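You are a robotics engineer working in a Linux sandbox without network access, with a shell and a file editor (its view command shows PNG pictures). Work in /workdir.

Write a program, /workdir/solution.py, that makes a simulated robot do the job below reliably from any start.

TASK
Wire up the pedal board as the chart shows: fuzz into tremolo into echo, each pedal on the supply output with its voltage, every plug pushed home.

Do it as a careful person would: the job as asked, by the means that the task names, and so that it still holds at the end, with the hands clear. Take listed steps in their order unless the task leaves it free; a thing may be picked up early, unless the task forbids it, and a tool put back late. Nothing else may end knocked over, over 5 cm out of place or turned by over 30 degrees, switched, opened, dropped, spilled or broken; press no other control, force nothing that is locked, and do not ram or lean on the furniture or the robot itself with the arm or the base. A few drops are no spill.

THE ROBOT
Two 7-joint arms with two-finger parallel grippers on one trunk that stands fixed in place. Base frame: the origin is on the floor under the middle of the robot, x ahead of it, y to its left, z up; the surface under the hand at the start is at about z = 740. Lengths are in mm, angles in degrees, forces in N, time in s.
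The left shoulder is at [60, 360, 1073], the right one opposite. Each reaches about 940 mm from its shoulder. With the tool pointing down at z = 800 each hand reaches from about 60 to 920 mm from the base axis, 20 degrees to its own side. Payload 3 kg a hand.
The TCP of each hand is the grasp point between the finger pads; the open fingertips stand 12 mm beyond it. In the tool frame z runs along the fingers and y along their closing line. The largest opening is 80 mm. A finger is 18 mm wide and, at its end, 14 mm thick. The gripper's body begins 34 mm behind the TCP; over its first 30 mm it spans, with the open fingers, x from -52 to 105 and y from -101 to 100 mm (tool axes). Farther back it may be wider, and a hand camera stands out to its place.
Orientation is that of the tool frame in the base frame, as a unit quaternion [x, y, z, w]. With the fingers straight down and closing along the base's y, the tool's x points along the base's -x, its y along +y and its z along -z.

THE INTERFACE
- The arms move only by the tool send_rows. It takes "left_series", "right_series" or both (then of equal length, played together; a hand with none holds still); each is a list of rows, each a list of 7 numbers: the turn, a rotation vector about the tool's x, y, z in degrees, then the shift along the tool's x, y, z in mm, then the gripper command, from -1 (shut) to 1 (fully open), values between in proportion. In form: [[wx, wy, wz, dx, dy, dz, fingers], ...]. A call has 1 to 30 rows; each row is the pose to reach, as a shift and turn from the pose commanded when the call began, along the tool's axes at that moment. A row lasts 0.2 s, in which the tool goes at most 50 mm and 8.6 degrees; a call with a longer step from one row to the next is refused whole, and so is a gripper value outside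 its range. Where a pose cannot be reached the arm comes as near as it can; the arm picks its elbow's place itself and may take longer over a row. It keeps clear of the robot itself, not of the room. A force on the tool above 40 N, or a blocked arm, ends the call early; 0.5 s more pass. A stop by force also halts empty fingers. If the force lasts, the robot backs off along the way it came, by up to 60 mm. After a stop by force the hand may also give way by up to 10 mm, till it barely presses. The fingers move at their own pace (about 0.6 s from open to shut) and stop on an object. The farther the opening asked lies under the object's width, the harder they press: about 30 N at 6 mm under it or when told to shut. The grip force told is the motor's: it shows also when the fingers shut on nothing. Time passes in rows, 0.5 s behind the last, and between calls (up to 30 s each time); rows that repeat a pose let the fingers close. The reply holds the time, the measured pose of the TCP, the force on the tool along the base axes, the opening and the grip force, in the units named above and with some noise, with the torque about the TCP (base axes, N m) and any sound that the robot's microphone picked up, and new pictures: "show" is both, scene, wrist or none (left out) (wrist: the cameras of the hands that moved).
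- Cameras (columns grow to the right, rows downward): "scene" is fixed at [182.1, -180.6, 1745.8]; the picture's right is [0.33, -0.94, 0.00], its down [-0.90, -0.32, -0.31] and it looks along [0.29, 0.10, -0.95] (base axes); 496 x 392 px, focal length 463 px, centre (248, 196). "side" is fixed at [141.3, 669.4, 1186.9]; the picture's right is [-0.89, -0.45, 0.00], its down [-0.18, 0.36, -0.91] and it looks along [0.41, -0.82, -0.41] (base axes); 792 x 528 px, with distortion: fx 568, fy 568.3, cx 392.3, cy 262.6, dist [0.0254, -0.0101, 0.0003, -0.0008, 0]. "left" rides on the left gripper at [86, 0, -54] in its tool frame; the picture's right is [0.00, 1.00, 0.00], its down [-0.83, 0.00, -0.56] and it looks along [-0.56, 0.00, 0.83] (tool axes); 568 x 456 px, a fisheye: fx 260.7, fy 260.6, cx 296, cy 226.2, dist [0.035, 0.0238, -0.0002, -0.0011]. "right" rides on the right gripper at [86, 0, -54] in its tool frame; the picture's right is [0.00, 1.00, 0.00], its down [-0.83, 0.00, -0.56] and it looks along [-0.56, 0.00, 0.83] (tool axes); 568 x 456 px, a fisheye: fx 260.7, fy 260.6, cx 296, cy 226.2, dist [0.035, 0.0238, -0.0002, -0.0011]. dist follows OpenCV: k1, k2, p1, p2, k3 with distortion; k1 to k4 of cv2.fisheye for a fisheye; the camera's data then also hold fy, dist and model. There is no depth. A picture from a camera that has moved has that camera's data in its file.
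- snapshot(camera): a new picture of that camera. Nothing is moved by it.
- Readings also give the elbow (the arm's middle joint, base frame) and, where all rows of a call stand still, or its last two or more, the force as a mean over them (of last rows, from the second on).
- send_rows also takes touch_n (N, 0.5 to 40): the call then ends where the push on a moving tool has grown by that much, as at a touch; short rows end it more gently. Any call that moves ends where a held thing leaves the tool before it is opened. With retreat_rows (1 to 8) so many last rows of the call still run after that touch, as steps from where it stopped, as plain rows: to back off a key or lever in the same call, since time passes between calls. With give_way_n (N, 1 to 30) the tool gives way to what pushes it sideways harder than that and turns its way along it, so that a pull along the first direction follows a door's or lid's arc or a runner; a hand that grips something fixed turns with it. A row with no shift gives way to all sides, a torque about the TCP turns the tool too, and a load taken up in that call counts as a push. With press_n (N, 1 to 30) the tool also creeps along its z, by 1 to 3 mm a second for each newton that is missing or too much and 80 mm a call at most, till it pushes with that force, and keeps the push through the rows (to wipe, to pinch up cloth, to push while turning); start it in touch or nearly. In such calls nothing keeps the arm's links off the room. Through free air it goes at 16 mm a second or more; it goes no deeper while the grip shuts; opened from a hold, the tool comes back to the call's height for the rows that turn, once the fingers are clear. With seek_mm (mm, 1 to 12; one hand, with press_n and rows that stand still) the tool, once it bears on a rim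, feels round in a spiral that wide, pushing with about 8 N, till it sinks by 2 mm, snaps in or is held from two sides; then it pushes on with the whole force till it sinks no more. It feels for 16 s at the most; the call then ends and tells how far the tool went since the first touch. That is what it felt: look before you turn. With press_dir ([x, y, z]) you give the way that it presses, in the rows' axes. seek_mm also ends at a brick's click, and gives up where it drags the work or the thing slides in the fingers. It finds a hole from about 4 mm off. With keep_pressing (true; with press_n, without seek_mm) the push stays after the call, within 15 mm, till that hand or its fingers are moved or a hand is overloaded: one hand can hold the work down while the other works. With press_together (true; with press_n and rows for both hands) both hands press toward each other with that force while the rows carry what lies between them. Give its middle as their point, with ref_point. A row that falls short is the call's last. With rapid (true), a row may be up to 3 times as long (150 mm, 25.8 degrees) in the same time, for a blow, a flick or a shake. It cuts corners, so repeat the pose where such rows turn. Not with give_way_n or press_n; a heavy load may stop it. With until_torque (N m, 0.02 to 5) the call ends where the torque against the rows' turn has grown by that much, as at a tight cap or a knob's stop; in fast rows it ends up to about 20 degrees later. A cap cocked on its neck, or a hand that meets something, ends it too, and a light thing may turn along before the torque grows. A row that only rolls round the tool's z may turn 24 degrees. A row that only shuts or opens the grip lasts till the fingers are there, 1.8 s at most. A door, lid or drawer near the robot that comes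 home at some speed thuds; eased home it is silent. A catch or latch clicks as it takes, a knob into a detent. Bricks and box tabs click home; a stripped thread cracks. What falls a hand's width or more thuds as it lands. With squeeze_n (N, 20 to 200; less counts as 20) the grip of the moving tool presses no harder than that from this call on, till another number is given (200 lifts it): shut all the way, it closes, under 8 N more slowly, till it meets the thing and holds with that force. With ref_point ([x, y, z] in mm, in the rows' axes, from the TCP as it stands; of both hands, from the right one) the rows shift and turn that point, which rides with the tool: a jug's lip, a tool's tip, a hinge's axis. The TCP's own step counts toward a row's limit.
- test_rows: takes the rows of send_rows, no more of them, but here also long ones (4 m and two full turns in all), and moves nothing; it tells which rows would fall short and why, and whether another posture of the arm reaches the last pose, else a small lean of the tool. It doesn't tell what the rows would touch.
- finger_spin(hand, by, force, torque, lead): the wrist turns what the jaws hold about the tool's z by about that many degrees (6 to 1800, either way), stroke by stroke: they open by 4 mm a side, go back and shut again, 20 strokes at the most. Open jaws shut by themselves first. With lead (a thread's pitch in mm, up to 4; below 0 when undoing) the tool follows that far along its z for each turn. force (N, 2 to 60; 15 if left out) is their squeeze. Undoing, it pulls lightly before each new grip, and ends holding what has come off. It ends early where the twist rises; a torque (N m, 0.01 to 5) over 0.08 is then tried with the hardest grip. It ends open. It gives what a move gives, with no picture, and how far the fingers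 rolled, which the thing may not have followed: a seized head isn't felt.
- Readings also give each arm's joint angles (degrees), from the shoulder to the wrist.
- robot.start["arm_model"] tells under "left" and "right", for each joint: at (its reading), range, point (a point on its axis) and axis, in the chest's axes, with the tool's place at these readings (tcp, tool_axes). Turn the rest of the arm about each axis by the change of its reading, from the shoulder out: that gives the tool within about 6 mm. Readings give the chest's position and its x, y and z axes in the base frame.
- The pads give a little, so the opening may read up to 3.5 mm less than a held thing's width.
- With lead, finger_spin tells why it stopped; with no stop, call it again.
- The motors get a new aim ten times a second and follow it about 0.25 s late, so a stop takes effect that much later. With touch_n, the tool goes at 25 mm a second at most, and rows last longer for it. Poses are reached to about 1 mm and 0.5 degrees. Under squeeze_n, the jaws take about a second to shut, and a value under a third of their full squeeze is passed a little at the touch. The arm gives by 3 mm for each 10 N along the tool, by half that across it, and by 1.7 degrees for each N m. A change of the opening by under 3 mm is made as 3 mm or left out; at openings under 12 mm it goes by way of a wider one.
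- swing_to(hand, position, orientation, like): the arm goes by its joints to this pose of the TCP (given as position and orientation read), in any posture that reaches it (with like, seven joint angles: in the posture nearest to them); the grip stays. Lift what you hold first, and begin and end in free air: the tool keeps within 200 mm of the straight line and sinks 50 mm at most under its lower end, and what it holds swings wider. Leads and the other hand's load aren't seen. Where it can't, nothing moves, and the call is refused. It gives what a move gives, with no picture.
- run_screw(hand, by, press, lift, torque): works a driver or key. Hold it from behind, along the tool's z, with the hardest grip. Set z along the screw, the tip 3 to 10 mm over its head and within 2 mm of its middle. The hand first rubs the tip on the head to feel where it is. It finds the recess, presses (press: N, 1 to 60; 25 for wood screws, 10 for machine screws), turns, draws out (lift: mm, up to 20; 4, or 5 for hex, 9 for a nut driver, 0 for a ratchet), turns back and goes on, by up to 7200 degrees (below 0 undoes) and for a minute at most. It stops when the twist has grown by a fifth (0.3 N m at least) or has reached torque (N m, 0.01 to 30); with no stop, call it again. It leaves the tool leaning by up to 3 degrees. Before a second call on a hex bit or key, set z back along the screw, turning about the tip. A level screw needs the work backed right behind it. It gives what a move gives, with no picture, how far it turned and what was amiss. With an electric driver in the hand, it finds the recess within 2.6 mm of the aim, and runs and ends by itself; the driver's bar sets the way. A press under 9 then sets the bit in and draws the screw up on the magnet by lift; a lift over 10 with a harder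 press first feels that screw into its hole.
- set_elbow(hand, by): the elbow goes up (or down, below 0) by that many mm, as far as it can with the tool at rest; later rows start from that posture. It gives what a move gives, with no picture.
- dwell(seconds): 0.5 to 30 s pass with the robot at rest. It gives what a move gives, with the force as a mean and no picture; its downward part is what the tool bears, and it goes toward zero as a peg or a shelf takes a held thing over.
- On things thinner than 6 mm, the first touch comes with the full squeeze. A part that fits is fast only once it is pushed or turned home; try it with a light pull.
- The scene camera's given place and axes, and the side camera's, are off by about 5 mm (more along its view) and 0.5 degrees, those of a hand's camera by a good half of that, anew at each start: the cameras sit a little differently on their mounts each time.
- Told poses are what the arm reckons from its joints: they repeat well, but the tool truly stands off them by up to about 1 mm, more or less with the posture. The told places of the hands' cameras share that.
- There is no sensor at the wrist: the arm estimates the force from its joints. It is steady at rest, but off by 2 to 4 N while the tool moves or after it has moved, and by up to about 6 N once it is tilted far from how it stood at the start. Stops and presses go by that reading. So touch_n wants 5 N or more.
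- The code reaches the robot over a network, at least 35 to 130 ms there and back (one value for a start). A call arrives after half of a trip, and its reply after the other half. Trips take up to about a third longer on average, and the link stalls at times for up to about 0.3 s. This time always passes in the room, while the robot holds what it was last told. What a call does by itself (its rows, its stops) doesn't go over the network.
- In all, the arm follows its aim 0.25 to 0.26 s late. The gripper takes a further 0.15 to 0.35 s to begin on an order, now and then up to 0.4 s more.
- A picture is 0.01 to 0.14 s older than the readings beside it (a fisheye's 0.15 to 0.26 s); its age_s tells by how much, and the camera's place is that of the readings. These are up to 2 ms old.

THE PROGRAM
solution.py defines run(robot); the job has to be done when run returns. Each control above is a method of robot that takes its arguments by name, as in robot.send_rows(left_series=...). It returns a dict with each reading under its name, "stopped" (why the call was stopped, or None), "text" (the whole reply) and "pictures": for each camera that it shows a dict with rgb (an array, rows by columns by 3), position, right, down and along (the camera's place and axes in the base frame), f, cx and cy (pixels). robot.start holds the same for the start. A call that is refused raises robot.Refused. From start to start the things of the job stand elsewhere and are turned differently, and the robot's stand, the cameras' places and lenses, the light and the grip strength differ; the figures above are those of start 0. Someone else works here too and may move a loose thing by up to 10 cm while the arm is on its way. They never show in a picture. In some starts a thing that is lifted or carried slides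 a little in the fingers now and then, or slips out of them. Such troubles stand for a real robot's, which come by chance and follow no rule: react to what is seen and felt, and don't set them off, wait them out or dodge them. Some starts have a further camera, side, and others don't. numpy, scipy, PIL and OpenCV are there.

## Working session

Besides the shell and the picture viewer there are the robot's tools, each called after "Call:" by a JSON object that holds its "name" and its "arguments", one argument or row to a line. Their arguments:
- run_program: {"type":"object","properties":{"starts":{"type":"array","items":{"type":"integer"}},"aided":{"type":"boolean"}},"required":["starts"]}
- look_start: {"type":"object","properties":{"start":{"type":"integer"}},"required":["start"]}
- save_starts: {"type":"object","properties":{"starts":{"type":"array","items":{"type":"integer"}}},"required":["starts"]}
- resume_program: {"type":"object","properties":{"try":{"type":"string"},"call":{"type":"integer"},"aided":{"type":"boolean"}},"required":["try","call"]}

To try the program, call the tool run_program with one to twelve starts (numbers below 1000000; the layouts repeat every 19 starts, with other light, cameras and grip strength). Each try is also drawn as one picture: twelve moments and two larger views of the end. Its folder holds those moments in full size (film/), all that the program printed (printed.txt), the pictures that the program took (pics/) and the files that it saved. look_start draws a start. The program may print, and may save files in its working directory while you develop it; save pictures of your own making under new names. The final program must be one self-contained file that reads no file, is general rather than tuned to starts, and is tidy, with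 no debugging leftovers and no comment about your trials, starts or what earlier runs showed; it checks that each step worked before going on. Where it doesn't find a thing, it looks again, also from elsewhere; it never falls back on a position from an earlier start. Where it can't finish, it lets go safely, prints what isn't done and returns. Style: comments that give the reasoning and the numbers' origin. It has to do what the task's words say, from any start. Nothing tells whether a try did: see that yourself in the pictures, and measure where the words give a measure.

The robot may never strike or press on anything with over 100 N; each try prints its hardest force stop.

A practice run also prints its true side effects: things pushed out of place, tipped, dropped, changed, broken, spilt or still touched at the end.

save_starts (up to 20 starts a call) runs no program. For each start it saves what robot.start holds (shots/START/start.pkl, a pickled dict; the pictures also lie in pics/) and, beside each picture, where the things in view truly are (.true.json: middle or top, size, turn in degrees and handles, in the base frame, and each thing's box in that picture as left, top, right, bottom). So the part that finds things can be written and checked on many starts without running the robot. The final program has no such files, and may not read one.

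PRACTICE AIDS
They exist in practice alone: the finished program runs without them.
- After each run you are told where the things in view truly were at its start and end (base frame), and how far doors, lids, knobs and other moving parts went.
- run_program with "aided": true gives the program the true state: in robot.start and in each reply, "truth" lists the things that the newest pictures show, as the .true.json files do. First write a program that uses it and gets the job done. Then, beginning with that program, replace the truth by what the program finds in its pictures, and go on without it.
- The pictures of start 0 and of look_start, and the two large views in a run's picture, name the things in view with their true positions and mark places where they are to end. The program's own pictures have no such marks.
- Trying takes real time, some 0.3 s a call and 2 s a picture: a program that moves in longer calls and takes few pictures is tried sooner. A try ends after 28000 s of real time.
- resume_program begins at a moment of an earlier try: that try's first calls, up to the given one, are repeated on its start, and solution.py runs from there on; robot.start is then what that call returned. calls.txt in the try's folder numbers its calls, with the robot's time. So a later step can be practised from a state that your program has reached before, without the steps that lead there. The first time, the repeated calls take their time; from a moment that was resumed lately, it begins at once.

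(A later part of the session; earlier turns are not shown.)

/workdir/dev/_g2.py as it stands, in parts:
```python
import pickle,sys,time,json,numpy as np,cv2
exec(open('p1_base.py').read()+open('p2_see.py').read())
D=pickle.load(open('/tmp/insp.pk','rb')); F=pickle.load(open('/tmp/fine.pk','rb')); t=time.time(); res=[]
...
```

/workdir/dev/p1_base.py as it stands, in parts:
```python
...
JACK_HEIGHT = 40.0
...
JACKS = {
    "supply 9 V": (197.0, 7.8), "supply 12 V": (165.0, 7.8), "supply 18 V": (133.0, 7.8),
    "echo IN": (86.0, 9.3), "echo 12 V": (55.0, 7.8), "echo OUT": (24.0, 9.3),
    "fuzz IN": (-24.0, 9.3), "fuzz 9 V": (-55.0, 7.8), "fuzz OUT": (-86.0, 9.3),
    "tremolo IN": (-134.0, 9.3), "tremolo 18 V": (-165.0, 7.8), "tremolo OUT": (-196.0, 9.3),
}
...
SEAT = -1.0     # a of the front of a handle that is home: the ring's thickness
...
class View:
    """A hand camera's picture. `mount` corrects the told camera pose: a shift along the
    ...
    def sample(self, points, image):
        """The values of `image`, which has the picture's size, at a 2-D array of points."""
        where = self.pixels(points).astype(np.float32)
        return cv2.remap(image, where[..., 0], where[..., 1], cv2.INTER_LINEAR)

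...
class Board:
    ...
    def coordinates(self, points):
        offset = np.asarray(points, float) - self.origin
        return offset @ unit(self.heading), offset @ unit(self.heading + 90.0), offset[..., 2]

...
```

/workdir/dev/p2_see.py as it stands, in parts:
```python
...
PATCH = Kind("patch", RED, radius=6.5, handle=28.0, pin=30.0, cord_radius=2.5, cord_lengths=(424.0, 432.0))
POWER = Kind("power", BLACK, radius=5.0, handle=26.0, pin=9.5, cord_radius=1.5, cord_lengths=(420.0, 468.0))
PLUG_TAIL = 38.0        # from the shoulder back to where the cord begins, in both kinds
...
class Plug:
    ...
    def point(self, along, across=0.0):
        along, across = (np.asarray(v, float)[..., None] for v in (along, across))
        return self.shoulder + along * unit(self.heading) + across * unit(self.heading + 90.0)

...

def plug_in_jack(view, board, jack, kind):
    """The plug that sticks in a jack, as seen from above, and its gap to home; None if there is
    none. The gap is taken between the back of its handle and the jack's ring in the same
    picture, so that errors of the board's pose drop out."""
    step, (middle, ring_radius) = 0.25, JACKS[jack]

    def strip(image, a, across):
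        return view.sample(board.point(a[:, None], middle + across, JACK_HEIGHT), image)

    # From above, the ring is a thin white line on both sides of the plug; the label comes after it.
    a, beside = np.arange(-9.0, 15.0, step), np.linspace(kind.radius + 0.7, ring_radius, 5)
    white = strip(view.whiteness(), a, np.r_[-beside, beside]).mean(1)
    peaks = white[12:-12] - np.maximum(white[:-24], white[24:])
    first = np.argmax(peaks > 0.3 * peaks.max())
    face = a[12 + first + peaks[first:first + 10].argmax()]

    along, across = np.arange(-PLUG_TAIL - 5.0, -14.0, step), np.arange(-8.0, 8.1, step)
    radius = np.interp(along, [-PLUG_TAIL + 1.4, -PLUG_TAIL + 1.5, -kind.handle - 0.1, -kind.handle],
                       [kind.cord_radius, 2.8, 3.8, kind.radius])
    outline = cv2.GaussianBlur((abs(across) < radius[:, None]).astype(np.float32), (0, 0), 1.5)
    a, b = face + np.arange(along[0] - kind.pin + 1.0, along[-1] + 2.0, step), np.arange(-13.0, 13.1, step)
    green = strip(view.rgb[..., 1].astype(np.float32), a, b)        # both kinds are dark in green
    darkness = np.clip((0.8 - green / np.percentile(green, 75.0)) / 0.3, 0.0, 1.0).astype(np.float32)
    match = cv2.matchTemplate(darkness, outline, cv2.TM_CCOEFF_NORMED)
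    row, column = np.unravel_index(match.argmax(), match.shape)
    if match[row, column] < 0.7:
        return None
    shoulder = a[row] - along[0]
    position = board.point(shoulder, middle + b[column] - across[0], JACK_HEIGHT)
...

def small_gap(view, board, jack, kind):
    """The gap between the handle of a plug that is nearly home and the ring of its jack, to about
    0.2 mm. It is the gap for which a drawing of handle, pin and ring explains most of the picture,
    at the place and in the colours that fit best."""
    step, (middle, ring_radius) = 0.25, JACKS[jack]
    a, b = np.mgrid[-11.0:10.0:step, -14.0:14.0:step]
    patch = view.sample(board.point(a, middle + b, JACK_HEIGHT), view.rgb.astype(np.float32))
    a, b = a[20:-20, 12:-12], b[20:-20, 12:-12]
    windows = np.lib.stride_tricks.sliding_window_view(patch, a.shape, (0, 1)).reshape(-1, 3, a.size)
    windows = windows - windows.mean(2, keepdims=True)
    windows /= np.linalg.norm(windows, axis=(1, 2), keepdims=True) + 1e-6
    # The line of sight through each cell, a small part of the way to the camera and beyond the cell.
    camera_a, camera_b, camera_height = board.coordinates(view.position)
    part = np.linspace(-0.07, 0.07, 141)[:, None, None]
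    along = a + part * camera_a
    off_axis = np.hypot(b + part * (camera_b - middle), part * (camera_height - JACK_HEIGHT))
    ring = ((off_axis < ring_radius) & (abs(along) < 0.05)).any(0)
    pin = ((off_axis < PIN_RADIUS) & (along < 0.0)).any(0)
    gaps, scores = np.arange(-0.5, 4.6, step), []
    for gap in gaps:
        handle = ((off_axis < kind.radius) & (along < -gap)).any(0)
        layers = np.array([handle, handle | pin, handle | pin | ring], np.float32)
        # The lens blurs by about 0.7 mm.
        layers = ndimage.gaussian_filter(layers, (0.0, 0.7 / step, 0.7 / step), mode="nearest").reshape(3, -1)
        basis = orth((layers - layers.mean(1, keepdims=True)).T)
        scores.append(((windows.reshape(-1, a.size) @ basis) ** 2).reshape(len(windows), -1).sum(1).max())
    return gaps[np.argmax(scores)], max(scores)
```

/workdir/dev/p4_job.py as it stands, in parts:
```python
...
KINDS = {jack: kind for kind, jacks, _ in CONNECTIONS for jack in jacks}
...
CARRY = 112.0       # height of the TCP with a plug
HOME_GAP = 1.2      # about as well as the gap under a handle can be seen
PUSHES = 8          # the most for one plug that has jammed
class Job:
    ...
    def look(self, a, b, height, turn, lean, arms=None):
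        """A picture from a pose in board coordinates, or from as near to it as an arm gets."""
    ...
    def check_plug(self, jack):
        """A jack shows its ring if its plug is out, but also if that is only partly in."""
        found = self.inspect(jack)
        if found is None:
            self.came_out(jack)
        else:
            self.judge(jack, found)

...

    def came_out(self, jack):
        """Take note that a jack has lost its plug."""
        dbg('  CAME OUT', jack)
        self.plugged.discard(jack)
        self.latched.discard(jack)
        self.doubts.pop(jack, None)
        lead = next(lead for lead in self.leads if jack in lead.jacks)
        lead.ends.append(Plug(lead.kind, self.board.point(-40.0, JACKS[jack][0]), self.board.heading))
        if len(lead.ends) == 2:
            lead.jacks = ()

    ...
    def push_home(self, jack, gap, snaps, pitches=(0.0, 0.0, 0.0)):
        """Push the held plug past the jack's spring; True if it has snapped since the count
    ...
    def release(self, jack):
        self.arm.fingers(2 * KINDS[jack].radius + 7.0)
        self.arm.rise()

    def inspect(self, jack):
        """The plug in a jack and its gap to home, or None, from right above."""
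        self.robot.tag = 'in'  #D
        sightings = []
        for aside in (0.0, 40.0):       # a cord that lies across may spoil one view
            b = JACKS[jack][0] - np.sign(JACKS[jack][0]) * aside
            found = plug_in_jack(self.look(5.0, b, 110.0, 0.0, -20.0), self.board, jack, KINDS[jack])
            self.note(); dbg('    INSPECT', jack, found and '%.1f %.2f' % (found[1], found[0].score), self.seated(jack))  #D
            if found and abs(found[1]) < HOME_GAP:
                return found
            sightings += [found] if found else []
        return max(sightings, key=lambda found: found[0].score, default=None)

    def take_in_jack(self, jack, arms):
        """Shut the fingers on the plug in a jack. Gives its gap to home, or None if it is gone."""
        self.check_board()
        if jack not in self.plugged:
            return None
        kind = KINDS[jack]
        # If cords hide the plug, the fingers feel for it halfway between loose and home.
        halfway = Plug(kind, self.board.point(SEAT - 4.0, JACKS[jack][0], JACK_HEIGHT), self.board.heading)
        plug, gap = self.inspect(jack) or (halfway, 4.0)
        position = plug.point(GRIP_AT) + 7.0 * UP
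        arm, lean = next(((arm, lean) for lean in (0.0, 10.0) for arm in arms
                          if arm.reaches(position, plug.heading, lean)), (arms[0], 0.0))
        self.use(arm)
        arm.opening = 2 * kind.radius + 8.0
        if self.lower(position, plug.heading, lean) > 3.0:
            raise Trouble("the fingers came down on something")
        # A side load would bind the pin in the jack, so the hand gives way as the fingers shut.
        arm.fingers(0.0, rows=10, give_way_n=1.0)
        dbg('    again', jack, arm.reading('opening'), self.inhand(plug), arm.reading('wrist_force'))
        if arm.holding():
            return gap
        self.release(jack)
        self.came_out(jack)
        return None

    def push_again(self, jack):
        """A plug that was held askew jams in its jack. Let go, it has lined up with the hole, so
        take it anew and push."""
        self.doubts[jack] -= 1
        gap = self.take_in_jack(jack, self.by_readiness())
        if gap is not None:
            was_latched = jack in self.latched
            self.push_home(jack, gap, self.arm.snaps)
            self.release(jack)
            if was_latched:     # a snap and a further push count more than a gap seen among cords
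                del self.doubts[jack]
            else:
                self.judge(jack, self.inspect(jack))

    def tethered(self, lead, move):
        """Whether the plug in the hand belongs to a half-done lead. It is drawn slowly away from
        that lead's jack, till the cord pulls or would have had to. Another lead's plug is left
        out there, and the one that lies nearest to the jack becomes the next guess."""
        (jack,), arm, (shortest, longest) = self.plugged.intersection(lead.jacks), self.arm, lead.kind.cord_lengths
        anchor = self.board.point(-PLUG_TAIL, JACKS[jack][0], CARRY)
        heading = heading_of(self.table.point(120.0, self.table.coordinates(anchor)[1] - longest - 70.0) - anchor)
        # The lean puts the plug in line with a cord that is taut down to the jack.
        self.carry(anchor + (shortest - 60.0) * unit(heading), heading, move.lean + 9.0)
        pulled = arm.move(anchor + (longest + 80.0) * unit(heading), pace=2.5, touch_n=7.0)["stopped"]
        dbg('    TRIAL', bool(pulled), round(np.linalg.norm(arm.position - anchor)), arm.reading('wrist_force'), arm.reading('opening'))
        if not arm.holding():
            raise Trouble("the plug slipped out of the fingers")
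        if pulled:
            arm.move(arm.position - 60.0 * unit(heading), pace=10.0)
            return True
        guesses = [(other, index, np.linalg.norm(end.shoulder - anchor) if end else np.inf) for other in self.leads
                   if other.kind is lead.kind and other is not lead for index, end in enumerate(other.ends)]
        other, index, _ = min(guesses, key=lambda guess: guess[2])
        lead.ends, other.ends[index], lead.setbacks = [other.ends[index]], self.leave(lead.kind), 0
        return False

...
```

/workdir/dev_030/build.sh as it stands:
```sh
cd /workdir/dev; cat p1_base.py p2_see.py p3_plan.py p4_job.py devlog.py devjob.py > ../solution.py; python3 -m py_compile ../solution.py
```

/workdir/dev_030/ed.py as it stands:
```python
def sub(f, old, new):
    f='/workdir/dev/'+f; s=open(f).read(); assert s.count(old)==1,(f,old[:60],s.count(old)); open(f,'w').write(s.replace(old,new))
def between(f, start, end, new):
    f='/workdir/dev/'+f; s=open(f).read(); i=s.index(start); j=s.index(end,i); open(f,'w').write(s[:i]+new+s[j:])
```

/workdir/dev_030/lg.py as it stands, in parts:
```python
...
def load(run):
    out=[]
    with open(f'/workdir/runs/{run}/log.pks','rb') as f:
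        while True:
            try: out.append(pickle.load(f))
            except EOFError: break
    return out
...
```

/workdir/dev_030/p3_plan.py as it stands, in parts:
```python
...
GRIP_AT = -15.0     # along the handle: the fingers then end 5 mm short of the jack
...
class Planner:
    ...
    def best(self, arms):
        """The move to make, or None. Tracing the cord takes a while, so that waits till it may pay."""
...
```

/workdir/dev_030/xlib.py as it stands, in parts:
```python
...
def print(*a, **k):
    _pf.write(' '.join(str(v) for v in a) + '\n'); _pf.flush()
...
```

```bash
cd /workdir/dev; cat > _e.py <<'EOF'
from ed import *
between('p2_see.py','def plug_in_jack(','    along, across = np.arange(-PLUG_TAIL - 5.0','''def plug_in_jack(view, board, jack, kind):
    """The plug that sticks in a jack, however far, by the outline of its back as seen from above.
    None if it is not seen."""
    step = 0.25
''')
between('p2_see.py','    a, b = face + np.arange(','def small_gap(','''    a, b = np.arange(along[0] - kind.pin + 2.0, along[-1] + 4.0, step), JACKS[jack][0] + np.arange(-13.0, 13.1, step)
    # Both kinds are dark in green.
    green = view.sample(board.point(a[:, None], b, JACK_HEIGHT), view.rgb[..., 1].astype(np.float32))
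    darkness = np.clip((0.8 - green / np.percentile(green, 75.0)) / 0.3, 0.0, 1.0).astype(np.float32)
    match = cv2.matchTemplate(darkness, outline, cv2.TM_CCOEFF_NORMED)
    row, column = np.unravel_index(match.argmax(), match.shape)
    if match[row, column] < 0.7:
        return None
    return Plug(kind, board.point(a[row] - along[0], b[column] - across[0], JACK_HEIGHT), board.heading)


''')
between('p2_see.py','    """The gap between the handle of a plug','    step, (middle, ring_radius) = 0.25','''    """The gap between a plug's handle and the ring of its jack, to about 0.3 mm: the one for which
    a drawing of handle, pin and ring explains most of the picture, at the place and in the colours
    that fit best. None if it is over 4 mm, or if a cord lies across, which spoils the fit."""
''')
sub('p2_see.py','''    return gaps[np.argmax(scores)], max(scores)
''','''    gap = gaps[np.argmax(scores)]
    return gap if gap < 4.0 and max(scores) > 0.55 else None     # a clear view is explained to about 0.8
''')
sub('p4_job.py','HOME_GAP = 1.2      # about as well as the gap under a handle can be seen','HOME_GAP = 0.9      # a plug on its seat is seen with a gap of 0 to 0.7 mm')
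between('p4_job.py','        found = self.inspect(jack)\n        if found is None:','    def came_out(','''        plug, gap = self.inspect(jack)
        if plug is None and gap is None:
            self.came_out(jack)
        else:
            self.judge(jack, gap)

    def judge(self, jack, gap):
        """Note the gap that `inspect` found. A plug snaps some 3 mm before its seat, and a tug at its
        cord can draw it back that far; one that is hidden from view is pushed to make sure."""
        if gap is not None and gap < HOME_GAP:
            self.doubts.pop(jack, None)
        else:
            self.doubts.setdefault(jack, 3 if gap is None or jack in self.latched else PUSHES)

''')
between('p4_job.py','    def inspect(self','    def take_in_jack(','''    def inspect(self, jack):
        """From right above: the plug in a jack and its gap to home. Each is None if it is not seen."""
        self.robot.tag = 'in'  #D
        kind, b, plug = KINDS[jack], JACKS[jack][0], None
        for aside in (0.0, 40.0):       # a cord that lies across may spoil one view
            view = self.look(5.0, b - np.sign(b) * aside, 110.0, 0.0, -20.0)
            plug = plug or plug_in_jack(view, self.board, jack, kind)
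            gap = small_gap(view, self.board, jack, kind)
            self.note(); dbg('    INSPECT', jack, gap, plug and round(SEAT - self.board.coordinates(plug.shoulder)[0], 1), self.seated(jack))  #D
            if gap is not None:
                return plug, gap
        gap = SEAT - self.board.coordinates(plug.shoulder)[0] if plug else 0.0     # to 1 or 2 mm only
        return plug, gap if gap > 3.0 else None

''')
between('p4_job.py','        kind = KINDS[jack]\n        # If cords hide the plug','        position = plug.point(GRIP_AT) + 7.0','''        kind = KINDS[jack]
        plug, gap = self.inspect(jack)
        gap = 4.0 if gap is None else gap       # if cords hide it: halfway between loose and home
        plug = plug or Plug(kind, self.board.point(SEAT - gap, JACKS[jack][0], JACK_HEIGHT), self.board.heading)
''')
between('p4_job.py','            was_latched = jack in self.latched','    def tethered(','''            self.push_home(jack, gap, self.arm.snaps)
            self.release(jack)
            _, gap = self.inspect(jack)
            # Where cords hide the gap, the snap and this further push have to do.
            self.judge(jack, 0.0 if gap is None and jack in self.latched else gap)

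''')
sub('p4_job.py','self.judge(jack, self.inspect(jack))\n        self.checked','self.judge(jack, self.inspect(jack)[1])\n        self.checked')
EOF
python3 _e.py; grep -n "judge\|inspect(" p4_job.py; sed -n '/^def plug_in_jack/,$p' p2_see.py; sed -n '/    def push_home/,/    def release/p' p4_job.py
```

```text
120:        plug, gap = self.inspect(jack)
124:            self.judge(jack, gap)
126:    def judge(self, jack, gap):
452:    def inspect(self, jack):
472:        plug, gap = self.inspect(jack)
499:            _, gap = self.inspect(jack)
501:            self.judge(jack, 0.0 if gap is None and jack in self.latched else gap)
608:            self.judge(jack, self.inspect(jack)[1])
def plug_in_jack(view, board, jack, kind):
    """The plug that sticks in a jack, however far, by the outline of its back as seen from above.
    None if it is not seen."""
    step = 0.25
    along, across = np.arange(-PLUG_TAIL - 5.0, -14.0, step), np.arange(-8.0, 8.1, step)
    radius = np.interp(along, [-PLUG_TAIL + 1.4, -PLUG_TAIL + 1.5, -kind.handle - 0.1, -kind.handle],
                       [kind.cord_radius, 2.8, 3.8, kind.radius])
    outline = cv2.GaussianBlur((abs(across) < radius[:, None]).astype(np.float32), (0, 0), 1.5)
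    a, b = np.arange(along[0] - kind.pin + 2.0, along[-1] + 4.0, step), JACKS[jack][0] + np.arange(-13.0, 13.1, step)
    # Both kinds are dark in green.
    green = view.sample(board.point(a[:, None], b, JACK_HEIGHT), view.rgb[..., 1].astype(np.float32))
    darkness = np.clip((0.8 - green / np.percentile(green, 75.0)) / 0.3, 0.0, 1.0).astype(np.float32)
    match = cv2.matchTemplate(darkness, outline, cv2.TM_CCOEFF_NORMED)
    row, column = np.unravel_index(match.argmax(), match.shape)
    if match[row, column] < 0.7:
        return None
    return Plug(kind, board.point(a[row] - along[0], b[column] - across[0], JACK_HEIGHT), board.heading)


def small_gap(view, board, jack, kind):
    """The gap between a plug's handle and the ring of its jack, to about 0.3 mm: the one for which
    a drawing of handle, pin and ring explains most of the picture, at the place and in the colours
    that fit best. None if it is over 4 mm, or if a cord lies across, which spoils the fit."""
    step, (middle, ring_radius) = 0.25, JACKS[jack]
    a, b = np.mgrid[-11.0:10.0:step, -14.0:14.0:step]
    patch = view.sample(board.point(a, middle + b, JACK_HEIGHT), view.rgb.astype(np.float32))
    a, b = a[20:-20, 12:-12], b[20:-20, 12:-12]
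    windows = np.lib.stride_tricks.sliding_window_view(patch, a.shape, (0, 1)).reshape(-1, 3, a.size)
    windows = windows - windows.mean(2, keepdims=True)
    windows /= np.linalg.norm(windows, axis=(1, 2), keepdims=True) + 1e-6
    # The line of sight through each cell, a small part of the way to the camera and beyond the cell.
    camera_a, camera_b, camera_height = board.coordinates(view.position)
    part = np.linspace(-0.07, 0.07, 141)[:, None, None]
    along = a + part * camera_a
    off_axis = np.hypot(b + part * (camera_b - middle), part * (camera_height - JACK_HEIGHT))
    ring = ((off_axis < ring_radius) & (abs(along) < 0.05)).any(0)
    pin = ((off_axis < PIN_RADIUS) & (along < 0.0)).any(0)
    gaps, scores = np.arange(-0.5, 4.6, step), []
    for gap in gaps:
        handle = ((off_axis < kind.radius) & (along < -gap)).any(0)
        layers = np.array([handle, handle | pin, handle | pin | ring], np.float32)
        # The lens blurs by about 0.7 mm.
        layers = ndimage.gaussian_filter(layers, (0.0, 0.7 / step, 0.7 / step), mode="nearest").reshape(3, -1)
        basis = orth((layers - layers.mean(1, keepdims=True)).T)
        scores.append(((windows.reshape(-1, a.size) @ basis) ** 2).reshape(len(windows), -1).sum(1).max())
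    gap = gaps[np.argmax(scores)]
    return gap if gap < 4.0 and max(scores) > 0.55 else None     # a clear view is explained to about 0.8
    def push_home(self, jack, gap, snaps, pitches=(0.0, 0.0, 0.0)):
        """Push the held plug past the jack's spring; True if it has snapped since the count
        `snaps`. A pin that is a degree askew binds, and the board slides at 13 to 20 N. So the
        pushes stay light, while the plug is pitched up and wiggled about the jack's mouth."""
        arm, way, mouth = self.arm, unit(self.board.heading), self.board.jack(jack)
        start, heading, lean = arm.position, arm.heading, arm.lean
        phases = np.radians(np.arange(60.0, 721.0, 60.0))
        for force, pitch in zip((13.0, 14.5, 16.0), pitches):
            if (arm.position - start) @ way > gap + 1.5:    # only a sliding board lets it go so far
                break
            leans = np.interp(phases, [0.0, 2 * np.pi], [arm.lean, lean + pitch]) + 1.5 * np.sin(phases)
            turns = [*map(tool_axes, heading + np.cos(phases), leans)] + [tool_axes(heading, lean + pitch)] * 2
            arm.rows([(mouth + turn @ arm.axes.T @ (arm.position - mouth), turn) for turn in turns],
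                     press_n=force, press_dir=(arm.axes.T @ way).tolist())
            dbg('      push', force, round((arm.position - start) @ way - gap, 1), 'F', arm.reading("wrist_force"), arm.snaps - snaps, 'pitch', round(pitch, 1), self.inhand(None))
            if arm.snaps > snaps or jack in self.latched:
                break
        if arm.snaps == snaps and self.doubts.get(jack, 0) > 1:
            arm.move(arm.position + 4.0 * way, rest=2)      # harder, but too short to shift the board far
            dbg('      stroke', round((arm.position - start) @ way - gap, 1), 'F', arm.reading("wrist_force"), arm.snaps - snaps)
        # The arm gives by 1.5 mm for each 10 N: it draws back by that much, so as to let go unloaded.
        arm.move(arm.position - 0.15 * np.clip(-arm.reading("wrist_force") @ way, 0.0, 24.0) * way, rest=1)
        if arm.snaps > snaps:
            self.latched.add(jack)
        return arm.snaps > snaps

    def release(self, jack):
```

```bash
cd /workdir/dev; cat > _e.py <<'EOF'
from ed import *
sub('p2_see.py','(abs(along) < 0.05)','(abs(along) < step / 2)')
EOF
python3 _e.py; cat > _g3.py <<'EOF'
import pickle,sys,time,json,glob,collections,numpy as np,cv2
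exec(open('p1_base.py').read()+open('p2_see.py').read())
D=pickle.load(open('/tmp/insp.pk','rb')); C=collections.defaultdict(collections.Counter); P=[]
for o in D[::2]:
    org,h,m=o['ex']; v=View(o['pic'],m); B=Board(org,h); kind=POWER if 'V' in o['jack'] else PATCH
    g=small_gap(v,B,o['jack'],kind); p=plug_in_jack(v,B,o['jack'],kind)
    if o['last']: C[kind.name][None if g is None else float(g)]+=1
    if (p is None)!=(o['old'] is None): C['differs'][p is None]+=1
    if p and g is not None: P.append(SEAT-B.coordinates(p.shoulder)[0]-g)
    e={'fuzz 9 V':'fuzz IN','echo 12 V':'echo OUT'}.get(o['jack'])
    if e:
        for k in (PATCH,POWER): C['empty '+k.name][small_gap(v,B,e,k)]+=1
for k in C: print(k,dict(C[k]))
print('coarse - fine',np.percentile(P,[2,10,50,90,98]).round(1))
def picture(f):
    p=json.load(open(f)); p=p.get('camera',p); p['rgb']=cv2.imread(f[:-4]+'png')[...,::-1].copy(); return p
o,h,_,rs=pickle.load(open('/tmp/gaps.pk','rb'))['1008']; B=Board(o,h)
for fn in sorted(glob.glob('/workdir/runs/032_start1008/pics/*t.json'),key=lambda f:int(f.split('/')[-1].split('_')[0]))[-16:]:
    p=picture(fn); a,b,z=B.coordinates(p['position']); j=min(rs,key=lambda j:abs(JACKS[j][0]-b))
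    print(fn[-14:-5],round(a),round(b),round(z),j,small_gap(View(p,np.zeros(6)),B,j,POWER if 'V' in j else PATCH),end=' | ')
EOF
python3 _g3.py
```

```text
patch {0.0: 23, 0.5: 20, 0.75: 6, None: 3, 0.25: 32, -0.25: 4, 1.0: 4, 1.25: 1, 2.75: 1}
power {0.25: 50, 0.0: 54, 0.75: 2, -0.25: 6, 0.5: 16, None: 3, 1.0: 3, 1.5: 1}
empty patch {None: 59, np.float64(3.75): 10}
empty power {np.float64(3.5): 20, None: 3, np.float64(3.0): 6, np.float64(3.25): 32, np.float64(3.75): 8}
differs {True: 1}
coarse - fine [-3.1 -1.   0.7  3.  10.3]Traceback (most recent call last):
  File "/workdir/dev/_g3.py", line 20, in <module>
    print(fn[-14:-5],round(a),round(b),round(z),j,small_gap(View(p,np.zeros(6)),B,j,POWER if 'V' in j else PATCH),end=' | ')
                                       ~~~~~^^^
TypeError: type numpy.ndarray doesn't define __round__ method
```

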